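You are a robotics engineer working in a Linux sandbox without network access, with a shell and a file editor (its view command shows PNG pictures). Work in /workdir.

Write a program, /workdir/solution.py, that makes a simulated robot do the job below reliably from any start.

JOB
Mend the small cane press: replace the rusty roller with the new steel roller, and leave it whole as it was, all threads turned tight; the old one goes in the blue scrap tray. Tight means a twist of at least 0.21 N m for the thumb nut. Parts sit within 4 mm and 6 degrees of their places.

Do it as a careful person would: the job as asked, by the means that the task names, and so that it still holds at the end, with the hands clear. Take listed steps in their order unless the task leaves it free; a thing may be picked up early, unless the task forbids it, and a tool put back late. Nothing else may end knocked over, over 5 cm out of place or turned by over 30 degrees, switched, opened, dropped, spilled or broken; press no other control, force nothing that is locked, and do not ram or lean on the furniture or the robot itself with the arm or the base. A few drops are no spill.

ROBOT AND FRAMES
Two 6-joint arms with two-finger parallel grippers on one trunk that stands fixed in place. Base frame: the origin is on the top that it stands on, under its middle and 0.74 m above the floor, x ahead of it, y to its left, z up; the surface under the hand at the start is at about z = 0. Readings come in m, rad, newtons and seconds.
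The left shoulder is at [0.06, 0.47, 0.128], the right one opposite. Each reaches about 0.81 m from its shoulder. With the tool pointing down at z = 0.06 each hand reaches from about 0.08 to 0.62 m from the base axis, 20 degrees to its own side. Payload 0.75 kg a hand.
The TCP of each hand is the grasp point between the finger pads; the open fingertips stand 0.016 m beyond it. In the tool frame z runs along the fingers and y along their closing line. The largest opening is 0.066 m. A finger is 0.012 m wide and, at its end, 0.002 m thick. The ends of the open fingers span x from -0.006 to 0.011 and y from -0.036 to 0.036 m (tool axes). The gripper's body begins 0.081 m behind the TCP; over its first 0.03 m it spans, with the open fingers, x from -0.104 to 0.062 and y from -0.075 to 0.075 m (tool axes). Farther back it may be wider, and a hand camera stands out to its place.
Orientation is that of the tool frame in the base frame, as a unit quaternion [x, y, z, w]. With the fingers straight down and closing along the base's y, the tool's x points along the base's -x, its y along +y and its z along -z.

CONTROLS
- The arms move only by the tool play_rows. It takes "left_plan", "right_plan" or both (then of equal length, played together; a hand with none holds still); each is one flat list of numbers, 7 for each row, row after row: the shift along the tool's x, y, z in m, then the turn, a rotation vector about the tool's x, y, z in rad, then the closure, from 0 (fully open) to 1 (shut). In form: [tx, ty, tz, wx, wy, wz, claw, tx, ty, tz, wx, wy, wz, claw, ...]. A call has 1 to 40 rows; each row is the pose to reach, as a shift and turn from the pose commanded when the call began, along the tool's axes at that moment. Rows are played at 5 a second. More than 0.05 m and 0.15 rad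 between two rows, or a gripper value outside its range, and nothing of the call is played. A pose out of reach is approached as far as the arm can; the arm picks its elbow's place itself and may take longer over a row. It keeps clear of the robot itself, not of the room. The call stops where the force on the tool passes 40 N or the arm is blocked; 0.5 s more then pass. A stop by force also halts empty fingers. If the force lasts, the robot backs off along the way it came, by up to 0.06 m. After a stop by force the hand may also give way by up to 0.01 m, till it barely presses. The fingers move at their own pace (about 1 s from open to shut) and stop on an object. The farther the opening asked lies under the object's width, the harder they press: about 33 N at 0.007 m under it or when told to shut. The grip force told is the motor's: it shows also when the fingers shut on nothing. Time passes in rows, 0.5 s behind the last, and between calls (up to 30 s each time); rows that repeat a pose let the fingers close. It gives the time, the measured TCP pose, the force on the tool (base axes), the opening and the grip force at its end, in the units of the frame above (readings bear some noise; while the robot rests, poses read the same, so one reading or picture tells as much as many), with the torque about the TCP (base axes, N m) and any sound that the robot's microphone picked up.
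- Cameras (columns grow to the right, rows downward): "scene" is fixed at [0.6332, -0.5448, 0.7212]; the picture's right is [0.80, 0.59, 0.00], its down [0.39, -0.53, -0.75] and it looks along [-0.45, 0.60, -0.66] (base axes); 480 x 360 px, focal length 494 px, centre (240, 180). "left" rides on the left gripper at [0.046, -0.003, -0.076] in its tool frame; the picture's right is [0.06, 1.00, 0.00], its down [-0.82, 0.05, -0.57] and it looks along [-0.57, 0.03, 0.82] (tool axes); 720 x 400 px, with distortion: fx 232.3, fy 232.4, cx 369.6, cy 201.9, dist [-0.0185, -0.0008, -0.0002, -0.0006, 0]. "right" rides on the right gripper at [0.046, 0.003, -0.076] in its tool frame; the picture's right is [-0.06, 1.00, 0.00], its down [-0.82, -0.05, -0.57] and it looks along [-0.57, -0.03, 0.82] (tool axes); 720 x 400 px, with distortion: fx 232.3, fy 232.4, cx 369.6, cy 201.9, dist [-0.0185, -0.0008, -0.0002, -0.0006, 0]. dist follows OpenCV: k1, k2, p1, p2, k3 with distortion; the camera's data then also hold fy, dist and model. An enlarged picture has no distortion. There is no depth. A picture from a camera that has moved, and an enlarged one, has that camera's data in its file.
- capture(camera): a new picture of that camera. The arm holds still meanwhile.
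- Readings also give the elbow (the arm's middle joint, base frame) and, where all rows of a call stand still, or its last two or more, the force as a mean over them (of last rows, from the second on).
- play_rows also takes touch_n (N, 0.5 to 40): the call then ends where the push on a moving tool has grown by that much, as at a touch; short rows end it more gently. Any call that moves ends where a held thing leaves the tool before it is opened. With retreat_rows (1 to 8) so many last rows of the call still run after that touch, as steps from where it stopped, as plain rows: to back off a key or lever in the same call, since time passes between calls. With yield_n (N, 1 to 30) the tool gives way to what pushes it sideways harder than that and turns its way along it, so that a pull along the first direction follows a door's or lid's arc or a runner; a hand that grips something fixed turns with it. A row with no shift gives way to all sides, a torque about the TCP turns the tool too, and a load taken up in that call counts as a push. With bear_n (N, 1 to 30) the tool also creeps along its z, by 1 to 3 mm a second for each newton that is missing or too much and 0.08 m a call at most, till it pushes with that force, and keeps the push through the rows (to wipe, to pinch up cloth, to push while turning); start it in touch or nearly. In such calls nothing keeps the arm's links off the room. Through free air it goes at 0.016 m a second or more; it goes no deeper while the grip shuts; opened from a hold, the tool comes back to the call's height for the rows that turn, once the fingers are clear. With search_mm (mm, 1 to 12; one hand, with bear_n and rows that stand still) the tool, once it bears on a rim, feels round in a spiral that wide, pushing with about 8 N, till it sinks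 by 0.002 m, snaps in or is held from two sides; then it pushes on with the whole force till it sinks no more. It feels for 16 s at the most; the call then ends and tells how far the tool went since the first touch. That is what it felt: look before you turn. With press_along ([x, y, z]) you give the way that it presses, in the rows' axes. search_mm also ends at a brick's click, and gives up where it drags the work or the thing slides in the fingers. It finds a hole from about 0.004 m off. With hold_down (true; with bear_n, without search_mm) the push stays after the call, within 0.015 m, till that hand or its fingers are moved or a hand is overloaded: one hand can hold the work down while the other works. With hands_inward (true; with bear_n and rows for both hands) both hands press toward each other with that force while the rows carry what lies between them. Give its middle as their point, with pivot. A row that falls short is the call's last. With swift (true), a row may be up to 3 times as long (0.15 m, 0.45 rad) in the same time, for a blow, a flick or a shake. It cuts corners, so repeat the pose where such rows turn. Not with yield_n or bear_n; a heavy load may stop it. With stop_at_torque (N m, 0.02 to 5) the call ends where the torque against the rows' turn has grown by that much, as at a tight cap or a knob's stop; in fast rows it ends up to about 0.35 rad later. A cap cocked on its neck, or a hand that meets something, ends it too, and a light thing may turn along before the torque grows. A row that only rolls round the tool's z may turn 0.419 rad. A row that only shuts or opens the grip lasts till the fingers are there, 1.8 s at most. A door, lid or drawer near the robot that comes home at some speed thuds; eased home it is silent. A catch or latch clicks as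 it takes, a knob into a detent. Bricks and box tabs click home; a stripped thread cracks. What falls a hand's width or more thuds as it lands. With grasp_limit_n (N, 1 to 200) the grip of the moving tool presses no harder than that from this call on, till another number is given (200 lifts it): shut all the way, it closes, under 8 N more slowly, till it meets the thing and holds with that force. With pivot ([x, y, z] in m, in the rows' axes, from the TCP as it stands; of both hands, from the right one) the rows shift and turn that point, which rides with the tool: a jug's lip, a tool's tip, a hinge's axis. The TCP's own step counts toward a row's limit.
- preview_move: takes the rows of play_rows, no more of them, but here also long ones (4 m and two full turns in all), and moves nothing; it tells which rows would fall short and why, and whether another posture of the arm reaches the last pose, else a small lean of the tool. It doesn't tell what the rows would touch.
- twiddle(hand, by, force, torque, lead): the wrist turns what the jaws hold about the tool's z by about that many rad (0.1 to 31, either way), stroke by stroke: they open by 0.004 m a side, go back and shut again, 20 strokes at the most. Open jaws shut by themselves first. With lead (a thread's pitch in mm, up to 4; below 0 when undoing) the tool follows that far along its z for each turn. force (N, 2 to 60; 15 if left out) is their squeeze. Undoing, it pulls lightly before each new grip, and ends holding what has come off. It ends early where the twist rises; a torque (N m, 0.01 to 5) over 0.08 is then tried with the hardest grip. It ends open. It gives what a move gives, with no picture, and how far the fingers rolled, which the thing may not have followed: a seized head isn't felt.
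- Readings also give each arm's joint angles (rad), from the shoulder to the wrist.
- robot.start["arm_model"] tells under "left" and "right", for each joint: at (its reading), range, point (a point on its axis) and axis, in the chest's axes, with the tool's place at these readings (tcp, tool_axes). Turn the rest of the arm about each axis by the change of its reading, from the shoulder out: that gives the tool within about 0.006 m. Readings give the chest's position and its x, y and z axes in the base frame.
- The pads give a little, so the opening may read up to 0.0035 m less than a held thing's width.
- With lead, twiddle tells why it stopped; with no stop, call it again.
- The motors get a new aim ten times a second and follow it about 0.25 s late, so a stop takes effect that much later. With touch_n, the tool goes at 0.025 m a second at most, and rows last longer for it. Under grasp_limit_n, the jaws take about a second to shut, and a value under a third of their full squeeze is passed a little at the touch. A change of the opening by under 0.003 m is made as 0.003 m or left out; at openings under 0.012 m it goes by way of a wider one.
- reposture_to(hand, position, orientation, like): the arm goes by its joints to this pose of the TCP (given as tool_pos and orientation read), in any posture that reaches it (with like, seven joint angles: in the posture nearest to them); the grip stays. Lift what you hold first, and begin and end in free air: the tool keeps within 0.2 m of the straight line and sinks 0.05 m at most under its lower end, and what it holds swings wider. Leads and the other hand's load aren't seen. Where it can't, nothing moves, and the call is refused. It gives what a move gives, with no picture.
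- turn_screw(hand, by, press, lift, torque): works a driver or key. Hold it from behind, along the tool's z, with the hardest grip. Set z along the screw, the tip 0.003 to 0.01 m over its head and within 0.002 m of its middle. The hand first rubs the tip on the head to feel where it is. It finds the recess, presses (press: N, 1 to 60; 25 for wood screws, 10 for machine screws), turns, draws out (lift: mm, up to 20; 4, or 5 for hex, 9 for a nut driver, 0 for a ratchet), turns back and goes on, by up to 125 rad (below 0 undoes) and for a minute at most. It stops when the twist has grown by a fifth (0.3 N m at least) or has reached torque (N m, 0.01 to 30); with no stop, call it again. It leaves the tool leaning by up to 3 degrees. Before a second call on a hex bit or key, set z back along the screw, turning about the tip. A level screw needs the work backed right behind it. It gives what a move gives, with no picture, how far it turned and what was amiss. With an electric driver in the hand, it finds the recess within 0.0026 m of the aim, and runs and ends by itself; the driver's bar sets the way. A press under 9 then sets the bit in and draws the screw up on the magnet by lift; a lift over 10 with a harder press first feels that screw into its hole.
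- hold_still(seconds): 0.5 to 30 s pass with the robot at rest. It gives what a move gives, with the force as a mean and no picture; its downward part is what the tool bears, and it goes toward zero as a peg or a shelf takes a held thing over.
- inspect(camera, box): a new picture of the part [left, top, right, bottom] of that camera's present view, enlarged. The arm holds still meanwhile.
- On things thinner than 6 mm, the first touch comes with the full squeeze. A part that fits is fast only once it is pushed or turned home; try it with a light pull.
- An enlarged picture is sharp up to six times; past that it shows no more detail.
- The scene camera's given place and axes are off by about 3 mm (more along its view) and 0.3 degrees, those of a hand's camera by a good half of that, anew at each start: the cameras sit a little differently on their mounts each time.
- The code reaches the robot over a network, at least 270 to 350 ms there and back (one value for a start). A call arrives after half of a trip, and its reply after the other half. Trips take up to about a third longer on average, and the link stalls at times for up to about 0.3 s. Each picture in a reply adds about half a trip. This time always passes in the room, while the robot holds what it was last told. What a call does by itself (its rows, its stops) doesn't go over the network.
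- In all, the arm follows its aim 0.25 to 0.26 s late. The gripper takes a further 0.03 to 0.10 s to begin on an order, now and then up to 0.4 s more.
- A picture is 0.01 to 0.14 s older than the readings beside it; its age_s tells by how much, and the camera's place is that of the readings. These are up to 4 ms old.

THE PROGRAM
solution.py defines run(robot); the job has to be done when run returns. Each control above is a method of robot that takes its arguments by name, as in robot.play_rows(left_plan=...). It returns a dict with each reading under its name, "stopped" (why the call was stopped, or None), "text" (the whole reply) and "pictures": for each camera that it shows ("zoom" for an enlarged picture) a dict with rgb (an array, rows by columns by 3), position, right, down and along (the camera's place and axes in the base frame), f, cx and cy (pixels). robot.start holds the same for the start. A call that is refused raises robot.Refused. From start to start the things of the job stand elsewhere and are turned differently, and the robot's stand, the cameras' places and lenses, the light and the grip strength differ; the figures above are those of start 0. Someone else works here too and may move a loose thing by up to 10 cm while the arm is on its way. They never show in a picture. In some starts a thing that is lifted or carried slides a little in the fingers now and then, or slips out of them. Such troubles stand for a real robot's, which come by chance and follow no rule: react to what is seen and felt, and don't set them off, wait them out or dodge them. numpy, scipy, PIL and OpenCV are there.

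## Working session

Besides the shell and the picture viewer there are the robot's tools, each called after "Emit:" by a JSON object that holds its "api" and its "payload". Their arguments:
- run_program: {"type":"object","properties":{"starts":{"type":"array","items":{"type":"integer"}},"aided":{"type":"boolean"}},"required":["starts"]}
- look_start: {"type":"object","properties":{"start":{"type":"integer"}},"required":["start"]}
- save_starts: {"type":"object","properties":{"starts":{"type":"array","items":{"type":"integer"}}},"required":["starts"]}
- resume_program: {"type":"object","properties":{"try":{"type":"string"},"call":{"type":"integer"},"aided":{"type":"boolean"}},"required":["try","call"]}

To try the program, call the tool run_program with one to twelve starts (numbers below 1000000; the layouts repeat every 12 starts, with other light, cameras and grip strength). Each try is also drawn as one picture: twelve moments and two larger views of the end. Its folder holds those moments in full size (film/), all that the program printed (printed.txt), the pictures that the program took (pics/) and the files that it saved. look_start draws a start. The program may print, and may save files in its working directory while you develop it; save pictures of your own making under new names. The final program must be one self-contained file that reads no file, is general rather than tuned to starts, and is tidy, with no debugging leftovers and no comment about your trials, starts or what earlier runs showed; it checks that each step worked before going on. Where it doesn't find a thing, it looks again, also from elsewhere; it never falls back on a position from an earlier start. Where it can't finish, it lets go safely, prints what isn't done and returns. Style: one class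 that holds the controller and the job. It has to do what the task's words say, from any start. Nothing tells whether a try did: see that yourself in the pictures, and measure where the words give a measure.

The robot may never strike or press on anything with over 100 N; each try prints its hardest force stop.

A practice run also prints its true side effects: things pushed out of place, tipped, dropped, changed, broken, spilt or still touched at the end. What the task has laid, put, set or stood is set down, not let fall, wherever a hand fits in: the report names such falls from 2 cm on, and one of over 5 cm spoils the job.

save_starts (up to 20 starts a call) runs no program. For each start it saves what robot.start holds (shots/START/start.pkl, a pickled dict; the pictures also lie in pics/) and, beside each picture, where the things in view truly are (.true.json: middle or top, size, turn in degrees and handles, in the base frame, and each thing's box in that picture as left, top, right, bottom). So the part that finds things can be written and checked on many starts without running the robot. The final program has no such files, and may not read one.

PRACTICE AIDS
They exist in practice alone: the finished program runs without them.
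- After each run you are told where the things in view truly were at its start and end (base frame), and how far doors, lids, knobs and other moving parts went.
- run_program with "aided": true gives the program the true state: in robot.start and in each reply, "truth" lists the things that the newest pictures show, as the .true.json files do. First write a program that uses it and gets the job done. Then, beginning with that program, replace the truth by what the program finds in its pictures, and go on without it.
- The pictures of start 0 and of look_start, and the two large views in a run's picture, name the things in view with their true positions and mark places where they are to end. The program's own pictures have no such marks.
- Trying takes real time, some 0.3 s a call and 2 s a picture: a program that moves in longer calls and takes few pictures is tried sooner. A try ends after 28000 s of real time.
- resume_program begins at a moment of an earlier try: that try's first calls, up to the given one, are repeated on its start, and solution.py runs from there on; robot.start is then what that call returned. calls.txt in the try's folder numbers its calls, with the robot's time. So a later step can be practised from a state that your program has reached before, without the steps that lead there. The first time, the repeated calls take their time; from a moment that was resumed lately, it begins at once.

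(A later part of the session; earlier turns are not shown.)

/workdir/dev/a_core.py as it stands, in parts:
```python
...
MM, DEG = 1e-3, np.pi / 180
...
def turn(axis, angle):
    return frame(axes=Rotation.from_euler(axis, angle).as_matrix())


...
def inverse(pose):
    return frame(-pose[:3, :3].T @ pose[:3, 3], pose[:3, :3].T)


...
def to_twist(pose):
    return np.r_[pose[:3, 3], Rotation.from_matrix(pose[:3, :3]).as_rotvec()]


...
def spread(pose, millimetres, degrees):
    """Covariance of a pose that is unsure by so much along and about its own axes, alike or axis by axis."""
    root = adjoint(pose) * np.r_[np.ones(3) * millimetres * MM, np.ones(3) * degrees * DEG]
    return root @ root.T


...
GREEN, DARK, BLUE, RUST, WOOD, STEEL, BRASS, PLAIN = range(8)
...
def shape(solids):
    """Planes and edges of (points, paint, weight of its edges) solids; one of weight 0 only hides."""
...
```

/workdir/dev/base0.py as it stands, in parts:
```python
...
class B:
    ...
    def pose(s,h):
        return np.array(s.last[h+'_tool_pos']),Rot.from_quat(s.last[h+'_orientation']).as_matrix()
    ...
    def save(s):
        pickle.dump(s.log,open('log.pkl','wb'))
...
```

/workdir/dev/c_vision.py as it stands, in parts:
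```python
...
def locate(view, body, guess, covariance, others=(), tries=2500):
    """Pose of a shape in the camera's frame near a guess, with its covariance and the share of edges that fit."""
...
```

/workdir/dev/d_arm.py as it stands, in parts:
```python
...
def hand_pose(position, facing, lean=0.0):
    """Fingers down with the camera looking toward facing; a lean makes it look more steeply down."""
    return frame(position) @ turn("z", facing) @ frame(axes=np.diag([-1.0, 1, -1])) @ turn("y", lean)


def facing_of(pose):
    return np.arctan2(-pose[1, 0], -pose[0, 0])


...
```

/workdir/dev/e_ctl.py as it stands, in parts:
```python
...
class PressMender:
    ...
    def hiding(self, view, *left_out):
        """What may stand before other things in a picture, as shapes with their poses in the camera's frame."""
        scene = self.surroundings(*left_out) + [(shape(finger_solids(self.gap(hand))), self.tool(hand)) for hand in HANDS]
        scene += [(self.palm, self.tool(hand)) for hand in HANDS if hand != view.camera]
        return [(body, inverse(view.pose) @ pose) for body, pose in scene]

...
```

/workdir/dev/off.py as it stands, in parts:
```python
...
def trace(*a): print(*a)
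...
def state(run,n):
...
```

View /tmp/m.png

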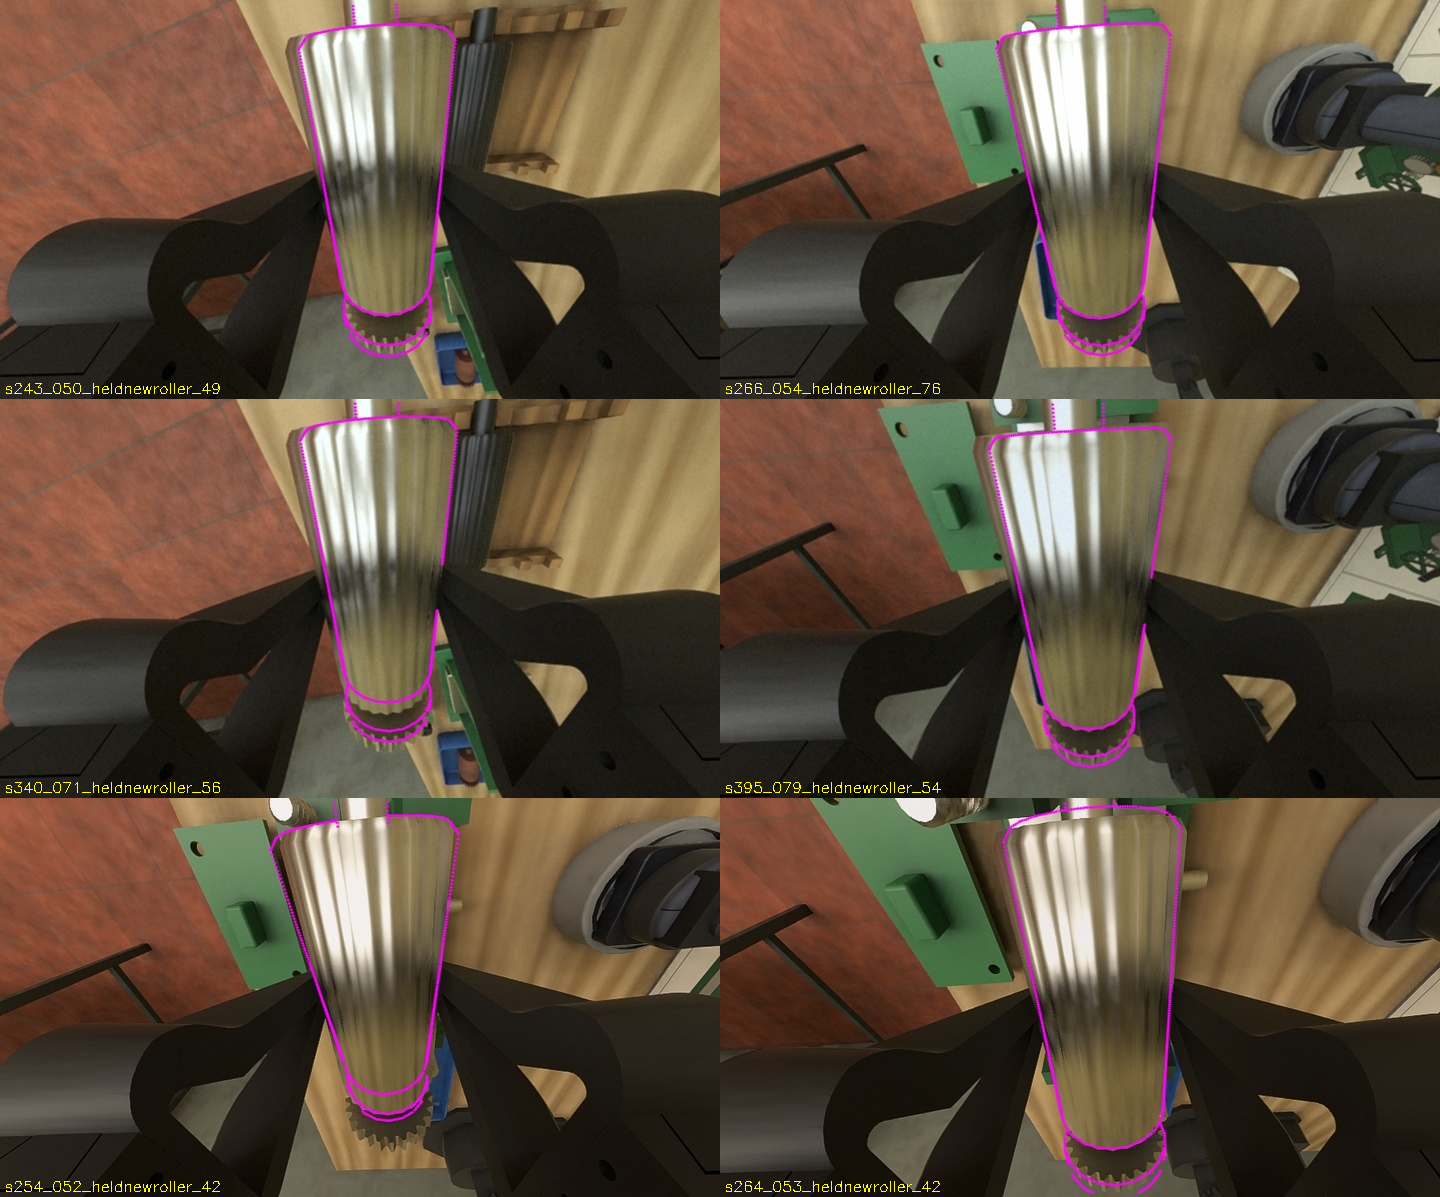

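```bash
cd /workdir/dev; cat > t25.py <<'EOF'
from off import *
import re, time, sys
from multiprocessing import Pool
cases=[]
for i in (0,2,3,7,9,10,11):
    run=f'016_start{i}'; txt=open(f'/workdir/runs/{run}/trace.txt').read()
    for n,name,fit in re.findall(r"\[(\d+)\] held (%s) fit ([\d.]+)"%sys.argv[1],txt): cases.append((run,int(n),name,float(fit)))
def one(c):
    run,n,name,old=c
    m,v=state(run,n); h=v.camera; t=m.things[name]; to_tool=m.arms[h].to_tool; others=m.hiding(v,name)
    nominal=inverse(hand_pose(t.grip[:3,3],np.round(facing_of(inverse(t.pose))/(np.pi/2))*np.pi/2))
    plain=shape([(p,PLAIN,w) for p,_,w in t.solids])
    out=[]
    for body in (t.shape,plain):
        for lat in ((0.3,0.4,0.5),(0.08,0.1,0.12)):
            doubt=spread(to_tool,(3,lat[0],3.5),(lat[1],2.5,lat[2])); t0=time.time()
            fits=[locate(v,body,to_tool@turn('y',a*DEG)@nominal,doubt,others) for a in (0,-6,6,-12,12)]
            fits=[locate(v,body,f.pose,spread(to_tool,0.3,0.3),others,300) if f and lat[0]<.1 else f for f in fits]
            out.append([np.r_[f.fit,to_twist(inverse(to_tool)@f.pose@inverse(nominal))*np.r_[1e3,1e3,1e3,[1/DEG]*3]] if f else np.zeros(7) for f in fits])
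    return np.array(out)
with Pool(8) as p: res=np.array(p.map(one,cases))
np.save('/tmp/res25.npy',res)
for c,r in zip(cases,res):
    best=r.reshape(-1,7)[r[...,0].argmax()]
    print(c[0][4:],c[1],'old %.2f'%c[3],'best %.2f'%best[0],best[1:].round(1),' first',r[:,0,0].round(2),'multi',r[:,:,0].max(1).round(2))
EOF
nproc; time python3 t25.py "new roller" | cut -c1-190
```

```text
2
Still running in the background as job /tmp/bash_jobs.1000/0891e7423253 (pid 4811).
```

```bash
cat /tmp/bash_jobs.1000/0891e7423253/stdout /tmp/bash_jobs.1000/0891e7423253/stderr | sed 's/  */ /g'
```

```text
2
start0 248 old 0.86 best 0.86 [ 0.1 0.1 0.5 0. 0.2 -0.3] first [0.58 0.85 0.85 0.85] multi [0.85 0.86 0.86 0.86]
start0 254 old 0.42 best 0.84 [ 0.2 0.1 0.5 -0. 0.4 -0.4] first [0.82 0.84 0.82 0.83] multi [0.82 0.84 0.82 0.83]
start0 264 old 0.43 best 0.74 [ 0.1 0.1 0.4 0. 0.2 -0.3] first [0.49 0.64 0.74 0.74] multi [0.49 0.64 0.74 0.74]
start0 266 old 0.80 best 0.81 [ 0.2 0.1 0.5 0. 0.5 -0.3] first [0.7 0.8 0.79 0.8 ] multi [0.8 0.81 0.8 0.8 ]
start0 272 old 0.82 best 0.84 [ 0.1 0.1 0.4 -0. 0.5 -0.3] first [0.49 0.84 0.82 0.82] multi [0.5 0.84 0.82 0.82]
start0 278 old 0.53 best 0.85 [ 0.1 0.1 0.5 -0. 0.3 -0.3] first [0.5 0.84 0.84 0.84] multi [0.69 0.84 0.84 0.85]
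start0 280 old 0.59 best 0.85 [ 0.1 0.1 0.4 -0. 0.3 -0.3] first [0.83 0.84 0.84 0.85] multi [0.83 0.84 0.84 0.85]
start0 286 old 0.58 best 0.82 [ 0.1 0.1 0.4 -0. 0.5 -0.3] first [0.82 0.82 0.82 0.82] multi [0.82 0.82 0.82 0.82]
start0 294 old 0.54 best 0.86 [ 0.1 0.1 0.4 -0. 0.5 -0.3] first [0.85 0.86 0.85 0.85] multi [0.85 0.86 0.85 0.85]
start2 250 old 0.77 best 0.79 [-0.7 0. 0.3 -0. 0.4 0.1] first [0.77 0.77 0.79 0.79] multi [0.78 0.79 0.79 0.79]
start2 256 old 0.79 best 0.79 [-0.7 0. 0.2 -0. 0.4 -0. ] first [0.78 0.78 0.77 0.77] multi [0.78 0.79 0.77 0.78]
start2 263 old 0.77 best 0.78 [-0.7 0.1 0. 0. 0.4 -0.1] first [0.77 0.77 0.76 0.78] multi [0.77 0.77 0.76 0.78]
start2 273 old 0.81 best 0.81 [-0.7 -0. 0.3 0. 0.4 0.1] first [0.8 0.8 0.81 0.81] multi [0.8 0.8 0.81 0.81]
start2 279 old 0.68 best 0.80 [-0.7 0.1 0.4 0. 0.2 0.1] first [0.68 0.67 0.67 0.78] multi [0.68 0.8 0.77 0.79]
start2 287 old 0.76 best 0.77 [-0.7 0. 0. 0. 0.6 -0.1] first [0.77 0.76 0.75 0.76] multi [0.77 0.77 0.75 0.76]
start2 298 old 0.80 best 0.80 [-0.7 -0. 0.3 -0. 0.7 0.1] first [0.79 0.79 0.8 0.79] multi [0.8 0.8 0.8 0.79]
start2 304 old 0.60 best 0.78 [-0.7 0. 0.3 0. 0.7 0. ] first [0.59 0.78 0.58 0.77] multi [0.59 0.78 0.77 0.77]
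start2 313 old 0.77 best 0.77 [-0.7 0. 0.1 0. 0.8 -0.1] first [0.77 0.77 0.76 0.76] multi [0.77 0.77 0.76 0.76]
start2 320 old 0.79 best 0.80 [-0.7 -0. 0.2 0. 0.7 0.1] first [0.79 0.79 0.79 0.79] multi [0.79 0.79 0.79 0.8 ]
start2 326 old 0.79 best 0.80 [-0.7 -0. 0.1 0. 0.8 0. ] first [0.79 0.79 0.79 0.79] multi [0.79 0.8 0.79 0.79]
start2 331 old 0.81 best 0.80 [-0.7 0.1 0.1 0. 0.9 -0.1] first [0.8 0.8 0.79 0.79] multi [0.8 0.8 0.79 0.79]
start2 337 old 0.78 best 0.79 [-0.8 -0. 0.2 0. 0.9 0.1] first [0.79 0.79 0.79 0.79] multi [0.79 0.79 0.79 0.79]
start2 343 old 0.80 best 0.80 [-0.7 0.1 0.1 0. 1. -0. ] first [0.8 0.8 0.8 0.79] multi [0.8 0.8 0.8 0.8]
start2 355 old 0.79 best 0.78 [-0.7 0. 0. 0. 1.1 -0.1] first [0.78 0.78 0.76 0.77] multi [0.78 0.78 0.76 0.77]
start2 363 old 0.78 best 0.79 [-0.8 -0. 0.2 0. 1.1 0.1] first [0.78 0.78 0.77 0.78] multi [0.79 0.78 0.78 0.78]
start2 369 old 0.83 best 0.83 [-0.8 0. 0.3 0. 1. 0.1] first [0.71 0.83 0.71 0.67] multi [0.71 0.83 0.82 0.82]
start2 379 old 0.76 best 0.77 [-0.8 0. 0.1 0. 1.2 0. ] first [0.77 0.77 0.76 0.76] multi [0.77 0.77 0.76 0.76]
start3 257 old 0.80 best 0.81 [-0. 0.2 0.5 -0. 0.4 0.5] first [0.8 0.81 0.8 0.81] multi [0.81 0.81 0.81 0.81]
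start3 263 old 0.85 best 0.84 [-0. 0.1 0.6 0. 0.3 0.4] first [0.68 0.67 0.84 0.67] multi [0.84 0.84 0.84 0.83]
start3 273 old 0.83 best 0.83 [0. 0.1 0.4 0. 0.5 0.4] first [0.83 0.83 0.83 0.83] multi [0.83 0.83 0.83 0.83]
start7 254 old 0.57 best 0.81 [ 0.2 0.1 0.5 -0. -0.1 0.3] first [0.56 0.8 0.81 0.8 ] multi [0.56 0.8 0.81 0.8 ]
start7 260 old 0.62 best 0.76 [ 0.2 0.1 0.5 0. -0.2 0.2] first [0.76 0.75 0.76 0.75] multi [0.76 0.76 0.76 0.76]
start7 266 old 0.81 best 0.81 [ 0.4 0.1 -0.1 0. -2.4 0. ] first [0.81 0.81 0.79 0.79] multi [0.81 0.81 0.79 0.79]
start7 274 old 0.81 best 0.82 [ 1. -0. -1. -0. -9. 0.2] first [0.82 0.82 0.81 0.81] multi [0.82 0.82 0.82 0.82]
start7 280 old 0.77 best 0.77 [ 0.9 0.1 -0.5 -0. -8.3 0.1] first [0.56 0.75 0.76 0.75] multi [0.77 0.76 0.77 0.76]
start7 306 old 0.82 best 0.83 [-1. 0.1 2.7 0. 0.6 -0.1] first [0.57 0.83 0.83 0.83] multi [0.83 0.83 0.83 0.83]
start7 312 old 0.70 best 0.80 [-1. 0.1 2.9 -0. 0.2 -0.2] first [0.71 0.75 0.7 0.79] multi [0.8 0.8 0.72 0.79]
start7 323 old 0.78 best 0.78 [-1. 0.1 2.5 0. 0.8 -0.3] first [0.77 0.77 0.71 0.71] multi [0.77 0.78 0.71 0.71]
start7 348 old 0.80 best 0.80 [-0.8 -0. 1.8 0. -4.2 -0.1] first [0.79 0.79 0.79 0.79] multi [0.8 0.8 0.79 0.79]
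start7 354 old 0.63 best 0.82 [-0.8 0.1 2.1 -0. -4. -0.2] first [0.8 0.8 0.8 0.8] multi [0.81 0.81 0.82 0.81]
start7 380 old 0.79 best 0.79 [-0.2 -0. 2.1 0.1 0.2 0.6] first [0.79 0.79 0.79 0.79] multi [0.79 0.79 0.79 0.79]
start7 386 old 0.69 best 0.82 [-0.2 0. 2.2 0. 0.2 0.5] first [0.69 0.7 0.82 0.69] multi [0.72 0.72 0.82 0.72]
start7 397 old 0.76 best 0.77 [-0.1 0.1 1.8 -0. -1.4 0.3] first [0.76 0.77 0.75 0.75] multi [0.76 0.77 0.75 0.75]
start7 401 old 0.80 best 0.81 [-0.1 -0.1 1.9 0. -1.9 0.5] first [0.8 0.81 0.8 0.81] multi [0.8 0.81 0.8 0.81]
start7 407 old 0.76 best 0.76 [-0.1 0. 0.9 0. -0.2 0.4] first [0.56 0.76 0.74 0.75] multi [0.76 0.76 0.74 0.75]
start7 412 old 0.79 best 0.80 [-0.1 0.1 1. 0. -0.1 0.3] first [0.8 0.8 0.79 0.79] multi [0.8 0.8 0.79 0.79]
start9 264 old 0.85 best 0.85 [-1.2 0.1 -1. 0. -0.5 0.2] first [0.85 0.85 0.85 0.85] multi [0.85 0.85 0.85 0.85]
start9 270 old 0.82 best 0.82 [-1.2 0.1 -0.9 0. -0.4 0.2] first [0.82 0.82 0.81 0.81] multi [0.82 0.82 0.81 0.81]
start9 276 old 0.82 best 0.82 [-1.2 0.1 -1. 0. -0.4 0.2] first [0.82 0.82 0.82 0.82] multi [0.82 0.82 0.82 0.82]
start10 248 old 0.85 best 0.86 [-0.3 0.1 -0.3 -0. -0. 0. ] first [0.85 0.85 0.85 0.85] multi [0.85 0.85 0.86 0.85]
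start10 254 old 0.82 best 0.83 [-0.2 0.1 -0.4 -0. 0. -0.1] first [0.82 0.82 0.82 0.82] multi [0.83 0.83 0.82 0.82]
start10 263 old 0.81 best 0.81 [-0.3 0.1 -0.4 0. -0.1 -0.1] first [0.81 0.81 0.8 0.8 ] multi [0.81 0.81 0.8 0.8 ]
start10 281 old 0.85 best 0.85 [ 0.5 0. -2.1 -0. -4.5 0. ] first [0.85 0.85 0.85 0.85] multi [0.85 0.85 0.85 0.85]
start10 287 old 0.79 best 0.80 [ 0.4 0. -1.9 0. -4.9 0.1] first [0.79 0.79 0.79 0.79] multi [0.79 0.8 0.8 0.8 ]
start10 313 old 0.85 best 0.86 [-0.1 0.1 -0.8 0. 0.1 -0.1] first [0.85 0.85 0.85 0.85] multi [0.85 0.86 0.86 0.86]
start10 319 old 0.81 best 0.82 [-0.1 0.1 -0.8 -0. 0.1 -0.2] first [0.81 0.81 0.79 0.8 ] multi [0.82 0.81 0.8 0.8 ]
start10 328 old 0.82 best 0.83 [-0.1 0.1 -0.7 0. 0.1 -0.1] first [0.82 0.83 0.83 0.82] multi [0.82 0.83 0.83 0.82]
start11 243 old 0.50 best 0.81 [-0.8 0.1 -0.4 0. 0. -0.1] first [0.57 0.81 0.81 0.81] multi [0.57 0.81 0.81 0.81]
start11 249 old 0.55 best 0.80 [-0.8 0. -0.5 0. 0.2 -0.2] first [0.8 0.8 0.79 0.79] multi [0.8 0.8 0.79 0.79]
start11 254 old 0.59 best 0.79 [-0.9 0.1 -0.4 -0. 0.3 -0.2] first [0.78 0.79 0.78 0.78] multi [0.78 0.79 0.78 0.78]
start11 266 old 0.76 best 0.76 [-0.9 -0. -0.4 0. 0.3 0.1] first [0.76 0.76 0.76 0.75] multi [0.76 0.76 0.76 0.76]
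start11 272 old 0.81 best 0.81 [-0.9 0. -0.5 0. 0.4 0. ] first [0.81 0.81 0.8 0.81] multi [0.81 0.81 0.81 0.81]
start11 277 old 0.74 best 0.74 [-0.9 0.1 -0.4 -0. 0.2 -0. ] first [0.74 0.74 0.72 0.73] multi [0.74 0.74 0.73 0.73]
start11 288 old 0.82 best 0.82 [-0.9 -0. -0.5 0. 0.4 0.1] first [0.82 0.82 0.82 0.82] multi [0.82 0.82 0.82 0.82]
start11 294 old 0.79 best 0.79 [-1.5 -0. -3.5 0. 5. 0.1] first [0.4 0.78 0.77 0.77] multi [0.77 0.78 0.79 0.79]
start11 303 old 0.79 best 0.67 [-0.2 0.1 -3.8 0. 1.5 0.1] first [0.58 0.67 0.67 0.67] multi [0.58 0.67 0.67 0.67]
start11 309 old 0.79 best 0.80 [-0.9 -0. -4.7 0. 5.1 0.1] first [0.79 0.79 0.73 0.73] multi [0.8 0.8 0.8 0.79]
start11 315 old 0.72 best 0.82 [-1. 0. -4.5 -0. 5.1 0. ] first [0.82 0.81 0.81 0.81] multi [0.82 0.81 0.81 0.82]
start11 340 old 0.56 best 0.80 [ 0.2 -0. 0.5 -0. -0.1 0.4] first [0.8 0.79 0.8 0.79] multi [0.8 0.79 0.8 0.8 ]
start11 346 old 0.62 best 0.80 [ 0.1 0. 0.4 0. -0.1 0.3] first [0.57 0.79 0.57 0.78] multi [0.8 0.79 0.78 0.78]
start11 352 old 0.63 best 0.81 [ 0.1 0.1 0.4 0. -0.1 0.3] first [0.81 0.81 0.8 0.8 ] multi [0.81 0.81 0.8 0.8 ]
start11 368 old 0.65 best 0.82 [ 0.1 -0.1 0.5 0. 0.2 0.5] first [0.81 0.81 0.81 0.82] multi [0.81 0.81 0.81 0.82]
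start11 374 old 0.61 best 0.82 [-0.4 0. -2.7 0. 4.7 0.3] first [0.8 0.82 0.81 0.81] multi [0.82 0.82 0.82 0.82]
start11 384 old 0.62 best 0.81 [-0.4 0. -2.9 0. 4.8 0.2] first [0.8 0.8 0.79 0.79] multi [0.81 0.81 0.8 0.79]
start11 395 old 0.54 best 0.79 [-0.4 -0. -2.7 0. 4.9 0.3] first [0.65 0.78 0.77 0.78] multi [0.79 0.78 0.79 0.79]
start11 401 old 0.52 best 0.77 [-0.4 0. -2.8 -0. 4.8 0.3] first [0.77 0.77 0.77 0.76] multi [0.77 0.77 0.77 0.77]
start11 409 old 0.50 best 0.78 [-0.7 0.1 -2.8 -0. 4.9 0.2] first [0.76 0.74 0.77 0.74] multi [0.78 0.78 0.77 0.77]

real	11m45.475s
user	22m36.357s
sys	0m26.803s
```

```bash
cd /workdir/runs; awk -F'[][]' '$2>=606 && $2<=643' 016_start2/trace.txt | grep -E "held|ended|circled|sight|above|press right|\[63[0-2]\]" | cut -c1-190; for n in "new roller" "top roller" bridge "front nut" "back nut"; do echo "== $n"; for s in 0 2 3 7 9 10; do grep -E "sight (left|right) $n" 016_start$s/trace.txt | tail -1 | sed -E 's/ at .* off / off /; s/\[\(\[.*//' ; done; done
```

```text
[615] held bridge fit 0.81 len 706 change [-0.4 -0.   0.2] [-0.3  0.4  0.3] now [ 0.3 -0.  -1. ] [-0.3  0.4  0.3] at [116.3  -2.1 165.1] [([0.286, -0.002, 0.165], 90.0, 1)]
[615] checkpoint bridge held t=1134 cpu 84
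[618] press right fit 0.65 len 581 surprise at tool [-0.3  0.3 -0.3] [-0.1 -0.1  0. ]
[621] held bridge fit 0.83 len 732 change [-0.1 -0.1  0.2] [-0.3 -0.2 -0.1] now [ 0.3 -0.1 -0.8] [-0.6  0.2 -0.1] at [ -0.    1.2 191.3] [([0.17, 0.0, 0.192], 90.0, 0)]
[623] above [([0.17, -0.001, 0.183], 90.0, 0)] [ -0.2  -0.6 182.7]
[630] play right 2 to [ -0.1   0.3 164.4] miss [-0.3 -0.9 -7. ] [ 0.1 -0.6  0.1] q [ -2.  -7. -13.   1.   9.  -1.] F [2.9, 9.6, 12.9] gap 15.6
[631] play right 13 to [ -0.1   0.3 168.4] miss [-0.1 -0.7 -4.5] [ 0.3 -0.3  0. ] q [ 1. -4. -8. -4.  6.  1.] F [2.9, 11.9, -0.9] gap 15.6
[632] play right 2 to [ -0.1   0.3 166. ] miss [-0.3 -0.6 -5.6] [ 0.3 -0.5  0.1] q [ 1. -6. -8. -4.  5.  1.] F [3.2, 8.7, 10.5] gap 15.6
[633] circled 0.0015 0.0032215173469125336
[635] circled 0.003 0.0037194915821636143
[637] circled 0.0045 0.0032265228144847113
[638] ended 3.2265228144847113 [([0.17, 0.0, 0.15], 90.0, 0)] [  0.6   0.6 153.2]
[642] press right fit 0.79 len 936 surprise at tool [-0.1  0.3 -0.1] [-0.1 -0.   0.1]
[643] sight right bridge fit 0.82 paint 0.99 len 796 at [175.17  -6.35 149.8 ] yaw -0.0 off [ 0.3  0.1 -0.2] [-0.2 -0.7  0. ] [([0.17, -0.001, 0.15], 90.0, 0)]
== new roller
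[314] sight right new roller fit 0.56 paint 0.54 len 648 off [-1.9  1.   1.2] [ 0.1 -0.  -0.1] 
[416] sight right new roller fit 0.78 paint 0.61 len 688 off [ 0.4 -0.4  0.8] [ 0.7 -0.  -0.1] 
[296] sight right new roller fit 0.85 paint 0.59 len 644 off [ 0.2 -0.   0.3] [ 0.2 -0.1 -0. ] 
[446] sight right new roller fit 0.43 paint 0.45 len 601 off [-4.8  1.5 -1.6] [ 0.1  0.2 -0. ] 
[309] sight right new roller fit 0.46 paint 0.47 len 542 off [-4.4  0.2 -8.7] [-0.5  0.4 -0.3] 
[346] sight right new roller fit 0.54 paint 0.49 len 657 off [-2.2 -0.9 -0.4] [0.2 0.1 0.3] 
== top roller
[400] sight right top roller fit 0.77 paint 0.85 len 737 off [-0.1 -1.2 -0.4] [ 0.4 -0.3  0.3] 
[597] sight right top roller fit 0.71 paint 0.88 len 762 off [ 0.1  0.9 -0.6] [ 0.9 -0.1  0.2] 
[332] sight right top roller fit 0.64 paint 0.85 len 741 off [ 0.  -1.  -0.8] [ 0.8 -0.5  0.2] 
[488] sight right top roller fit 0.68 paint 0.86 len 752 off [ 0.   0.3 -0.9] [ 1.2 -0.1  0.3] 
[441] sight right top roller fit 0.72 paint 0.86 len 722 off [ 0.1  0.6 -0.6] [ 0.3 -0.1  0.4] 
[388] sight right top roller fit 0.71 paint 0.86 len 734 off [-0.1 -0.9 -0.8] [ 1.  -0.4  0.2] 
== bridge
[430] sight right bridge fit 0.89 paint 0.99 len 767 off [-0.4 -0.5 -0.1] [-0.1  0.4 -0.1] 
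[643] sight right bridge fit 0.82 paint 0.99 len 796 off [ 0.3  0.1 -0.2] [-0.2 -0.7  0. ] 
[366] sight right bridge fit 0.83 paint 0.99 len 780 off [ 0.2  0.4 -0.2] [-0.  -0.6  0.1] 
[525] sight right bridge fit 0.85 paint 0.99 len 765 off [ 0.4 -1.1 -0. ] [ 0.3 -0.6  0. ] 
[479] sight right bridge fit 0.91 paint 0.99 len 773 off [-0.2  0.7 -0.4] [-0.1  0.3  0.1] 
[427] sight right bridge fit 0.91 paint 0.99 len 744 off [ 0.4  0.6 -0.2] [-0.   0.6  0. ] 
== front nut
[500] sight right front nut fit 0.71 paint 0.98 len 564 off [-0.  -0.1  0.1] [ 0.   0.1 -2.9] 
[702] sight right front nut fit 0.71 paint 0.98 len 564 off [-0.3 -0.2  0. ] [-0.   0.  -3.1] 
[426] sight right front nut fit 0.72 paint 0.98 len 533 off [-0.1 -0.4  0.2] [ -0.1   0.1 -10.3] 
[584] sight right front nut fit 0.72 paint 0.98 len 561 off [-0.3  0.   0.2] [-0.   0.  -3.5] 
[537] sight right front nut fit 0.76 paint 0.98 len 556 off [-0.  -0.1  0.2] [ 0.   0.1 -2.8] 
[488] sight right front nut fit 0.72 paint 0.98 len 562 off [-0.3 -0.5  0.2] [ 0.1  0.1 -2.5] 
== back nut
[567] sight left back nut fit 0.71 paint 0.99 len 593 off [-0.   0.5  0.5] [-0.   0.1 -7.5] 
[771] sight left back nut fit 0.70 paint 0.99 len 596 off [-0.2  0.5  0.4] [  0.1   0.1 -10. ] 
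[497] sight left back nut fit 0.71 paint 0.99 len 597 off [-0.3  0.4  0.3] [ 0.2  0.1 -9. ] 
[648] sight left back nut fit 0.70 paint 0.99 len 602 off [-0.3  0.5 -0.1] [-0.   0.  -6.7] 
[612] sight left back nut fit 0.69 paint 0.99 len 579 off [-0.   0.4  0.3] [ 0.   0.1 -9.4] 
[546] sight left back nut fit 0.70 paint 0.99 len 576 off [-0.3  0.3  0.3] [ 0.1  0.  -8.5] 
```

```bash
cd /workdir/runs; grep -E "SETBACK|sight|checkpoint" 016_start6/trace.txt | cut -c1-210 | tail -32; tail -8 016_start6/printed.txt | cut -c1-200
```

```text
[219] sight left tray fit 0.97 paint 0.98 len 505 at [158.21 267.89   0.11] yaw 16.8 off [-0.2 -1.8  0.1] [-0.2 -0.1 -0.1] [([0.158, 0.259, 0.018], 107.0, 0)]
[236] sight left tray fit 0.72 paint 0.76 len 913 at [158.45 267.18  -0.02] yaw 16.8 off [ 0.  -0.7 -0.1] [ 0.2  0.  -0. ] [([0.159, 0.258, 0.018], 107.0, 0)]
[237] sight left rusty roller fit 0.94 paint 0.89 len 672 at [158.35 262.04  28.01] yaw 17.0 off [-2.3 -0.1  0.9] [0.  0.  0.1] [([0.157, 0.257, 0.027], 107.0, 5)]
[237] checkpoint rusty roller on tray t=515 cpu 37
[242] sight right rest fit 0.70 paint 0.81 len 2823 at [ 243.88 -181.14    1.  ] yaw 10.5 off [ 0.5  0.2 -0.4] [-0.1 -0.2 -0.1] [([0.244, -0.191, 0.021], 101.0, 0)]
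[243] sight right new roller fit 0.71 paint 0.46 len 636 at [ 320.39 -166.71   37.95] yaw 10.7 off [-0.1  0.3  0.9] [ 0.  -0.   0.2] [([0.319, -0.171, 0.036], 101.0, 0)]
[245] sight right rest fit 0.69 paint 0.77 len 1885 at [ 243.52 -181.35    1.41] yaw 10.1 off [-0.4 -0.1  0.4] [ 0.2  0.  -0.4] [([0.244, -0.191, 0.021], 101.0, 0)]
[246] sight right new roller fit 0.84 paint 0.50 len 775 at [ 320.03 -167.7    38.43] yaw 10.6 off [-0.1 -0.3  0.1] [-0.  -0.   0.3] [([0.319, -0.171, 0.036], 101.0, 0)]
[252] checkpoint new roller held t=551 cpu 40
[286] sight right new roller fit 0.49 paint 0.52 len 646 at [214.92   7.16  64.  ] yaw -0.0 off [-5.1 -0.8 -2. ] [-0.2  0.3  0. ] [([0.22, 0.004, 0.066], 90.0, 0)]
[286] checkpoint new roller on press t=605 cpu 45
[290] sight right rest fit 0.73 paint 0.91 len 2631 at [ 243.64 -181.4     0.91] yaw 10.5 off [ 0.1 -0.1 -0.5] [-0.1 -0.1  0.4] [([0.244, -0.191, 0.021], 101.0, 0)]
[291] sight right top roller fit 0.63 paint 0.93 len 639 at [ 243.93 -178.73   38.23] yaw 10.8 off [ 0.1  1.2 -0.6] [ 0.   0.  -0.1] [([0.243, -0.184, 0.038], 101.0, 48)]
[293] sight right rest fit 0.70 paint 0.82 len 1578 at [ 243.32 -181.06    1.15] yaw 10.5 off [-0.3  0.4  0.2] [-0.1 -0.  -0. ] [([0.244, -0.191, 0.021], 101.0, 0)]
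[294] sight right top roller fit 0.71 paint 0.91 len 793 at [ 243.65 -179.76   38.66] yaw 11.1 off [-0.2 -1.4  0.2] [0.2 0.  0.3] [([0.243, -0.184, 0.038], 101.0, 48)]
[301] checkpoint top roller held t=634 cpu 48
[330] sight right top roller fit 0.66 paint 0.86 len 719 at [220.2    7.01 114.94] yaw 0.3 off [ 0.2 -1.  -1.1] [ 1.  -0.2  0.3] [([0.22, 0.004, 0.116], 90.0, 45)]
[330] checkpoint top roller on press t=677 cpu 50
[334] sight right bridge fit 0.91 paint 0.99 len 976 at [  71.15 -138.24   26.55] yaw 0.4 off [-0.3  0.7  0.6] [ 0.   0.  -0.1] [([0.072, -0.146, 0.026], 90.0, 0)]
[336] sight right bridge fit 0.83 paint 0.99 len 896 at [  71.48 -137.6    26.37] yaw 0.4 off [ 0.3  0.6 -0.2] [-0.2 -0.   0. ] [([0.072, -0.146, 0.026], 90.0, 0)]
[343] checkpoint bridge held t=704 cpu 52
[362] sight right bridge fit 0.93 paint 0.99 len 734 at [220.05   7.96 150.05] yaw -0.2 off [ 0.1 -0.   0. ] [-0.1  0.5 -0.1] [([0.22, 0.0, 0.15], 90.0, 0)]
[362] checkpoint bridge on press t=732 cpu 53
[366] sight right front nut fit 0.80 paint 0.97 len 458 at [347.36 -45.08   1.97] yaw -119.6 off [-0.1 -0.5  0.2] [ 0.   0.1 -0.1] [([0.348, -0.052, 0.012], 31.0, 0), ([0.329, 0.129, 0.012], 60.0, 0)]
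[368] sight right front nut fit 0.75 paint 0.98 len 516 at [347.85 -45.54   0.93] yaw -119.7 off [ 0.2  0.7 -1. ] [ 0.   0.1 -0.1] [([0.348, -0.052, 0.012], 31.0, 0), ([0.329, 0.129, 0.012], 60.0, 0)]
[383] checkpoint front nut held t=770 cpu 55
[430] sight right front nut fit 0.72 paint 0.98 len 565 at [243.95 -50.24 150.22] yaw -1.3 off [ 0.  -0.2  0.2] [ 0.   0.1 -1.2] [([0.244, -0.058, 0.162], 59.0, 0), ([0.329, 0.129, 0.012], 60.0, 0)]
[430] checkpoint front nut on press t=921 cpu 57
[436] sight left back nut fit 0.77 paint 0.98 len 458 at [329.25 138.11   2.22] yaw 119.8 off [ 0.4 -0.3  0.1] [-0.   0.1  0.1] [([0.244, -0.058, 0.162], 59.0, 0), ([0.329, 0.129, 0.012], 60.0, 0)]
[438] sight left back nut fit 0.00 paint 0.00 len 533 at [329.24 138.14   2.22] yaw 119.8 off [ 0.  0. -0.] [ 0. -0. -0.] [([0.244, -0.058, 0.162], 59.0, 0), ([0.26, 0.146, 0.012], 60.0, 0)]
[438] SETBACK the back nut is not where it was [([0.244, -0.058, 0.162], 59.0, 0), ([0.26, 0.146, 0.012], 60.0, 0)]
[438] checkpoint setback t=947 cpu 58
    ~~~~~~~~~~~~^^^^^^^^^^^^
  File "solution.py", line 1228, in recover
    self.seek(hand, other)
    ~~~~~~~~~^^^^^^^^^^^^^
  File "solution.py", line 930, in seek
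    for base, pose in [("press", thing.seat)] + [("rest", thing.notch)] * ("roller" in name):
                                                          ^^^^^^^^^^^
AttributeError: 'types.SimpleNamespace' object has no attribute 'notch'
```

```bash
cd /workdir/runs; for s in 0 2 3 7 9 10; do grep -E "\] roll .* -2\.[0-9]+ -> 2\.[0-9]+ gap 2" 016_start$s/trace.txt | awk '{printf "%s%s ", substr($3,1,1), $NF}' | tr -d ']'; echo; done; awk -F'[][]' '$2>=519 && $2<=527' 016_start9/trace.txt | cut -c1-220; grep -E "\] roll .*gap (2|3)" 016_start*/trace.txt | awk '{print $8}' | sort -n | awk '{a[NR]=$1} END{print a[1],a[int(NR/2)],a[NR]}'; grep -E "\] roll .*gap (2|3)" 016_start*/trace.txt | awk '{s[$1]=$9; split($1,p,"/"); f[p[1]]=$9} END{for(k in f) print k,f[k]}'
```

```text
r0.05 r0.07 r0.01 r0.12 r0.07 r0.04 l0.04 l0.07 l0.03 l0.01 l0.05 l0.07 
r0.05 r0.06 r0.03 r0.03 r0.06 r0.03 l0.07 l0.05 l0.09 l0.05 l0.05 l0.07 
r0.02 r0.0 r0.04 r0.02 r0.1 r0.05 l0.03 l0.04 l0.06 l0.05 l0.01 l0.04 
r0.04 r0.07 r0.02 r0.07 r0.04 r0.09 l0.03 l0.03 l0.05 l0.07 l0.05 l0.04 
r0.06 r0.05 r0.08 r0.01 r0.09 r0.06 l0.05 l0.08 l0.03 l0.07 l0.11 l0.07 
r0.08 r0.07 r0.05 r0.04 r0.04 r0.04 l0.07 l0.05 l0.09 l0.05 l0.02 l0.05 
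[519] play right 1 to [ 24.2 -57.9 175.4] miss [ 0.3 -0.2 -1.3] [-0.2  0.  -0.5] q [ 2.  1. -6. -3.  6. -6.] F [1.1, 1.0, 5.6] gap 45.6
[520] roll right -2.83 -> 2.83 gap 29.8 33.5 at [ 25.6 -57.8 174. ] [-2.7, -4.9, 0.0] [0.15, 0.0, 0.09]
[521] roll right 2.83 -> -2.83 gap 45.8 0.2 at [ 25.5 -58.9 173.4] [-3.6, -5.7, -2.3] [0.23, -0.2, -0.03]
[522] roll right -2.83 -> 2.83 gap 29.8 33.2 at [ 25.5 -58.5 172.5] [-0.2, -1.9, 2.4] [0.06, 0.16, 0.06]
[523] roll right 2.83 -> -2.83 gap 45.6 0.1 at [ 25.7 -58.6 172.3] [-1.3, -2.4, 0.6] [-0.1, 0.08, 0.0]
[524]    * play_rows t=1069 ['stopped in row 9 (right hand): the torque grew by the amount asked; the commanded pose is now the measured one'] stopped in row 9 (right hand): the torque grew by the amount asked; the comma
[524] roll right -2.83 -> -1.81 gap 29.0 32.1 at [ 25.2 -58.6 172.1] [-1.6, -2.5, -2.8] [0.12, -0.22, -0.18]
[524] snug 0.0 [([0.244, -0.108, 0.162], 30.0, 0), ([0.327, 0.075, 0.012], 58.0, 0)]
[525] roll right -1.81 -> -0.03 gap 46.1 0.0 at [ 24.4 -57.7 172.3] [-0.3, -1.9, -0.5] [0.1, -0.1, -0.02]
[527] twist 0.03 0.23 -0.008
28.8 29.5 30.0
016_start9 33.6
016_start0 32.4
016_start2 32.0
016_start3 32.7
016_start10 32.5
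016_start11 32.9
016_start6 32.7
016_start7 32.1
```

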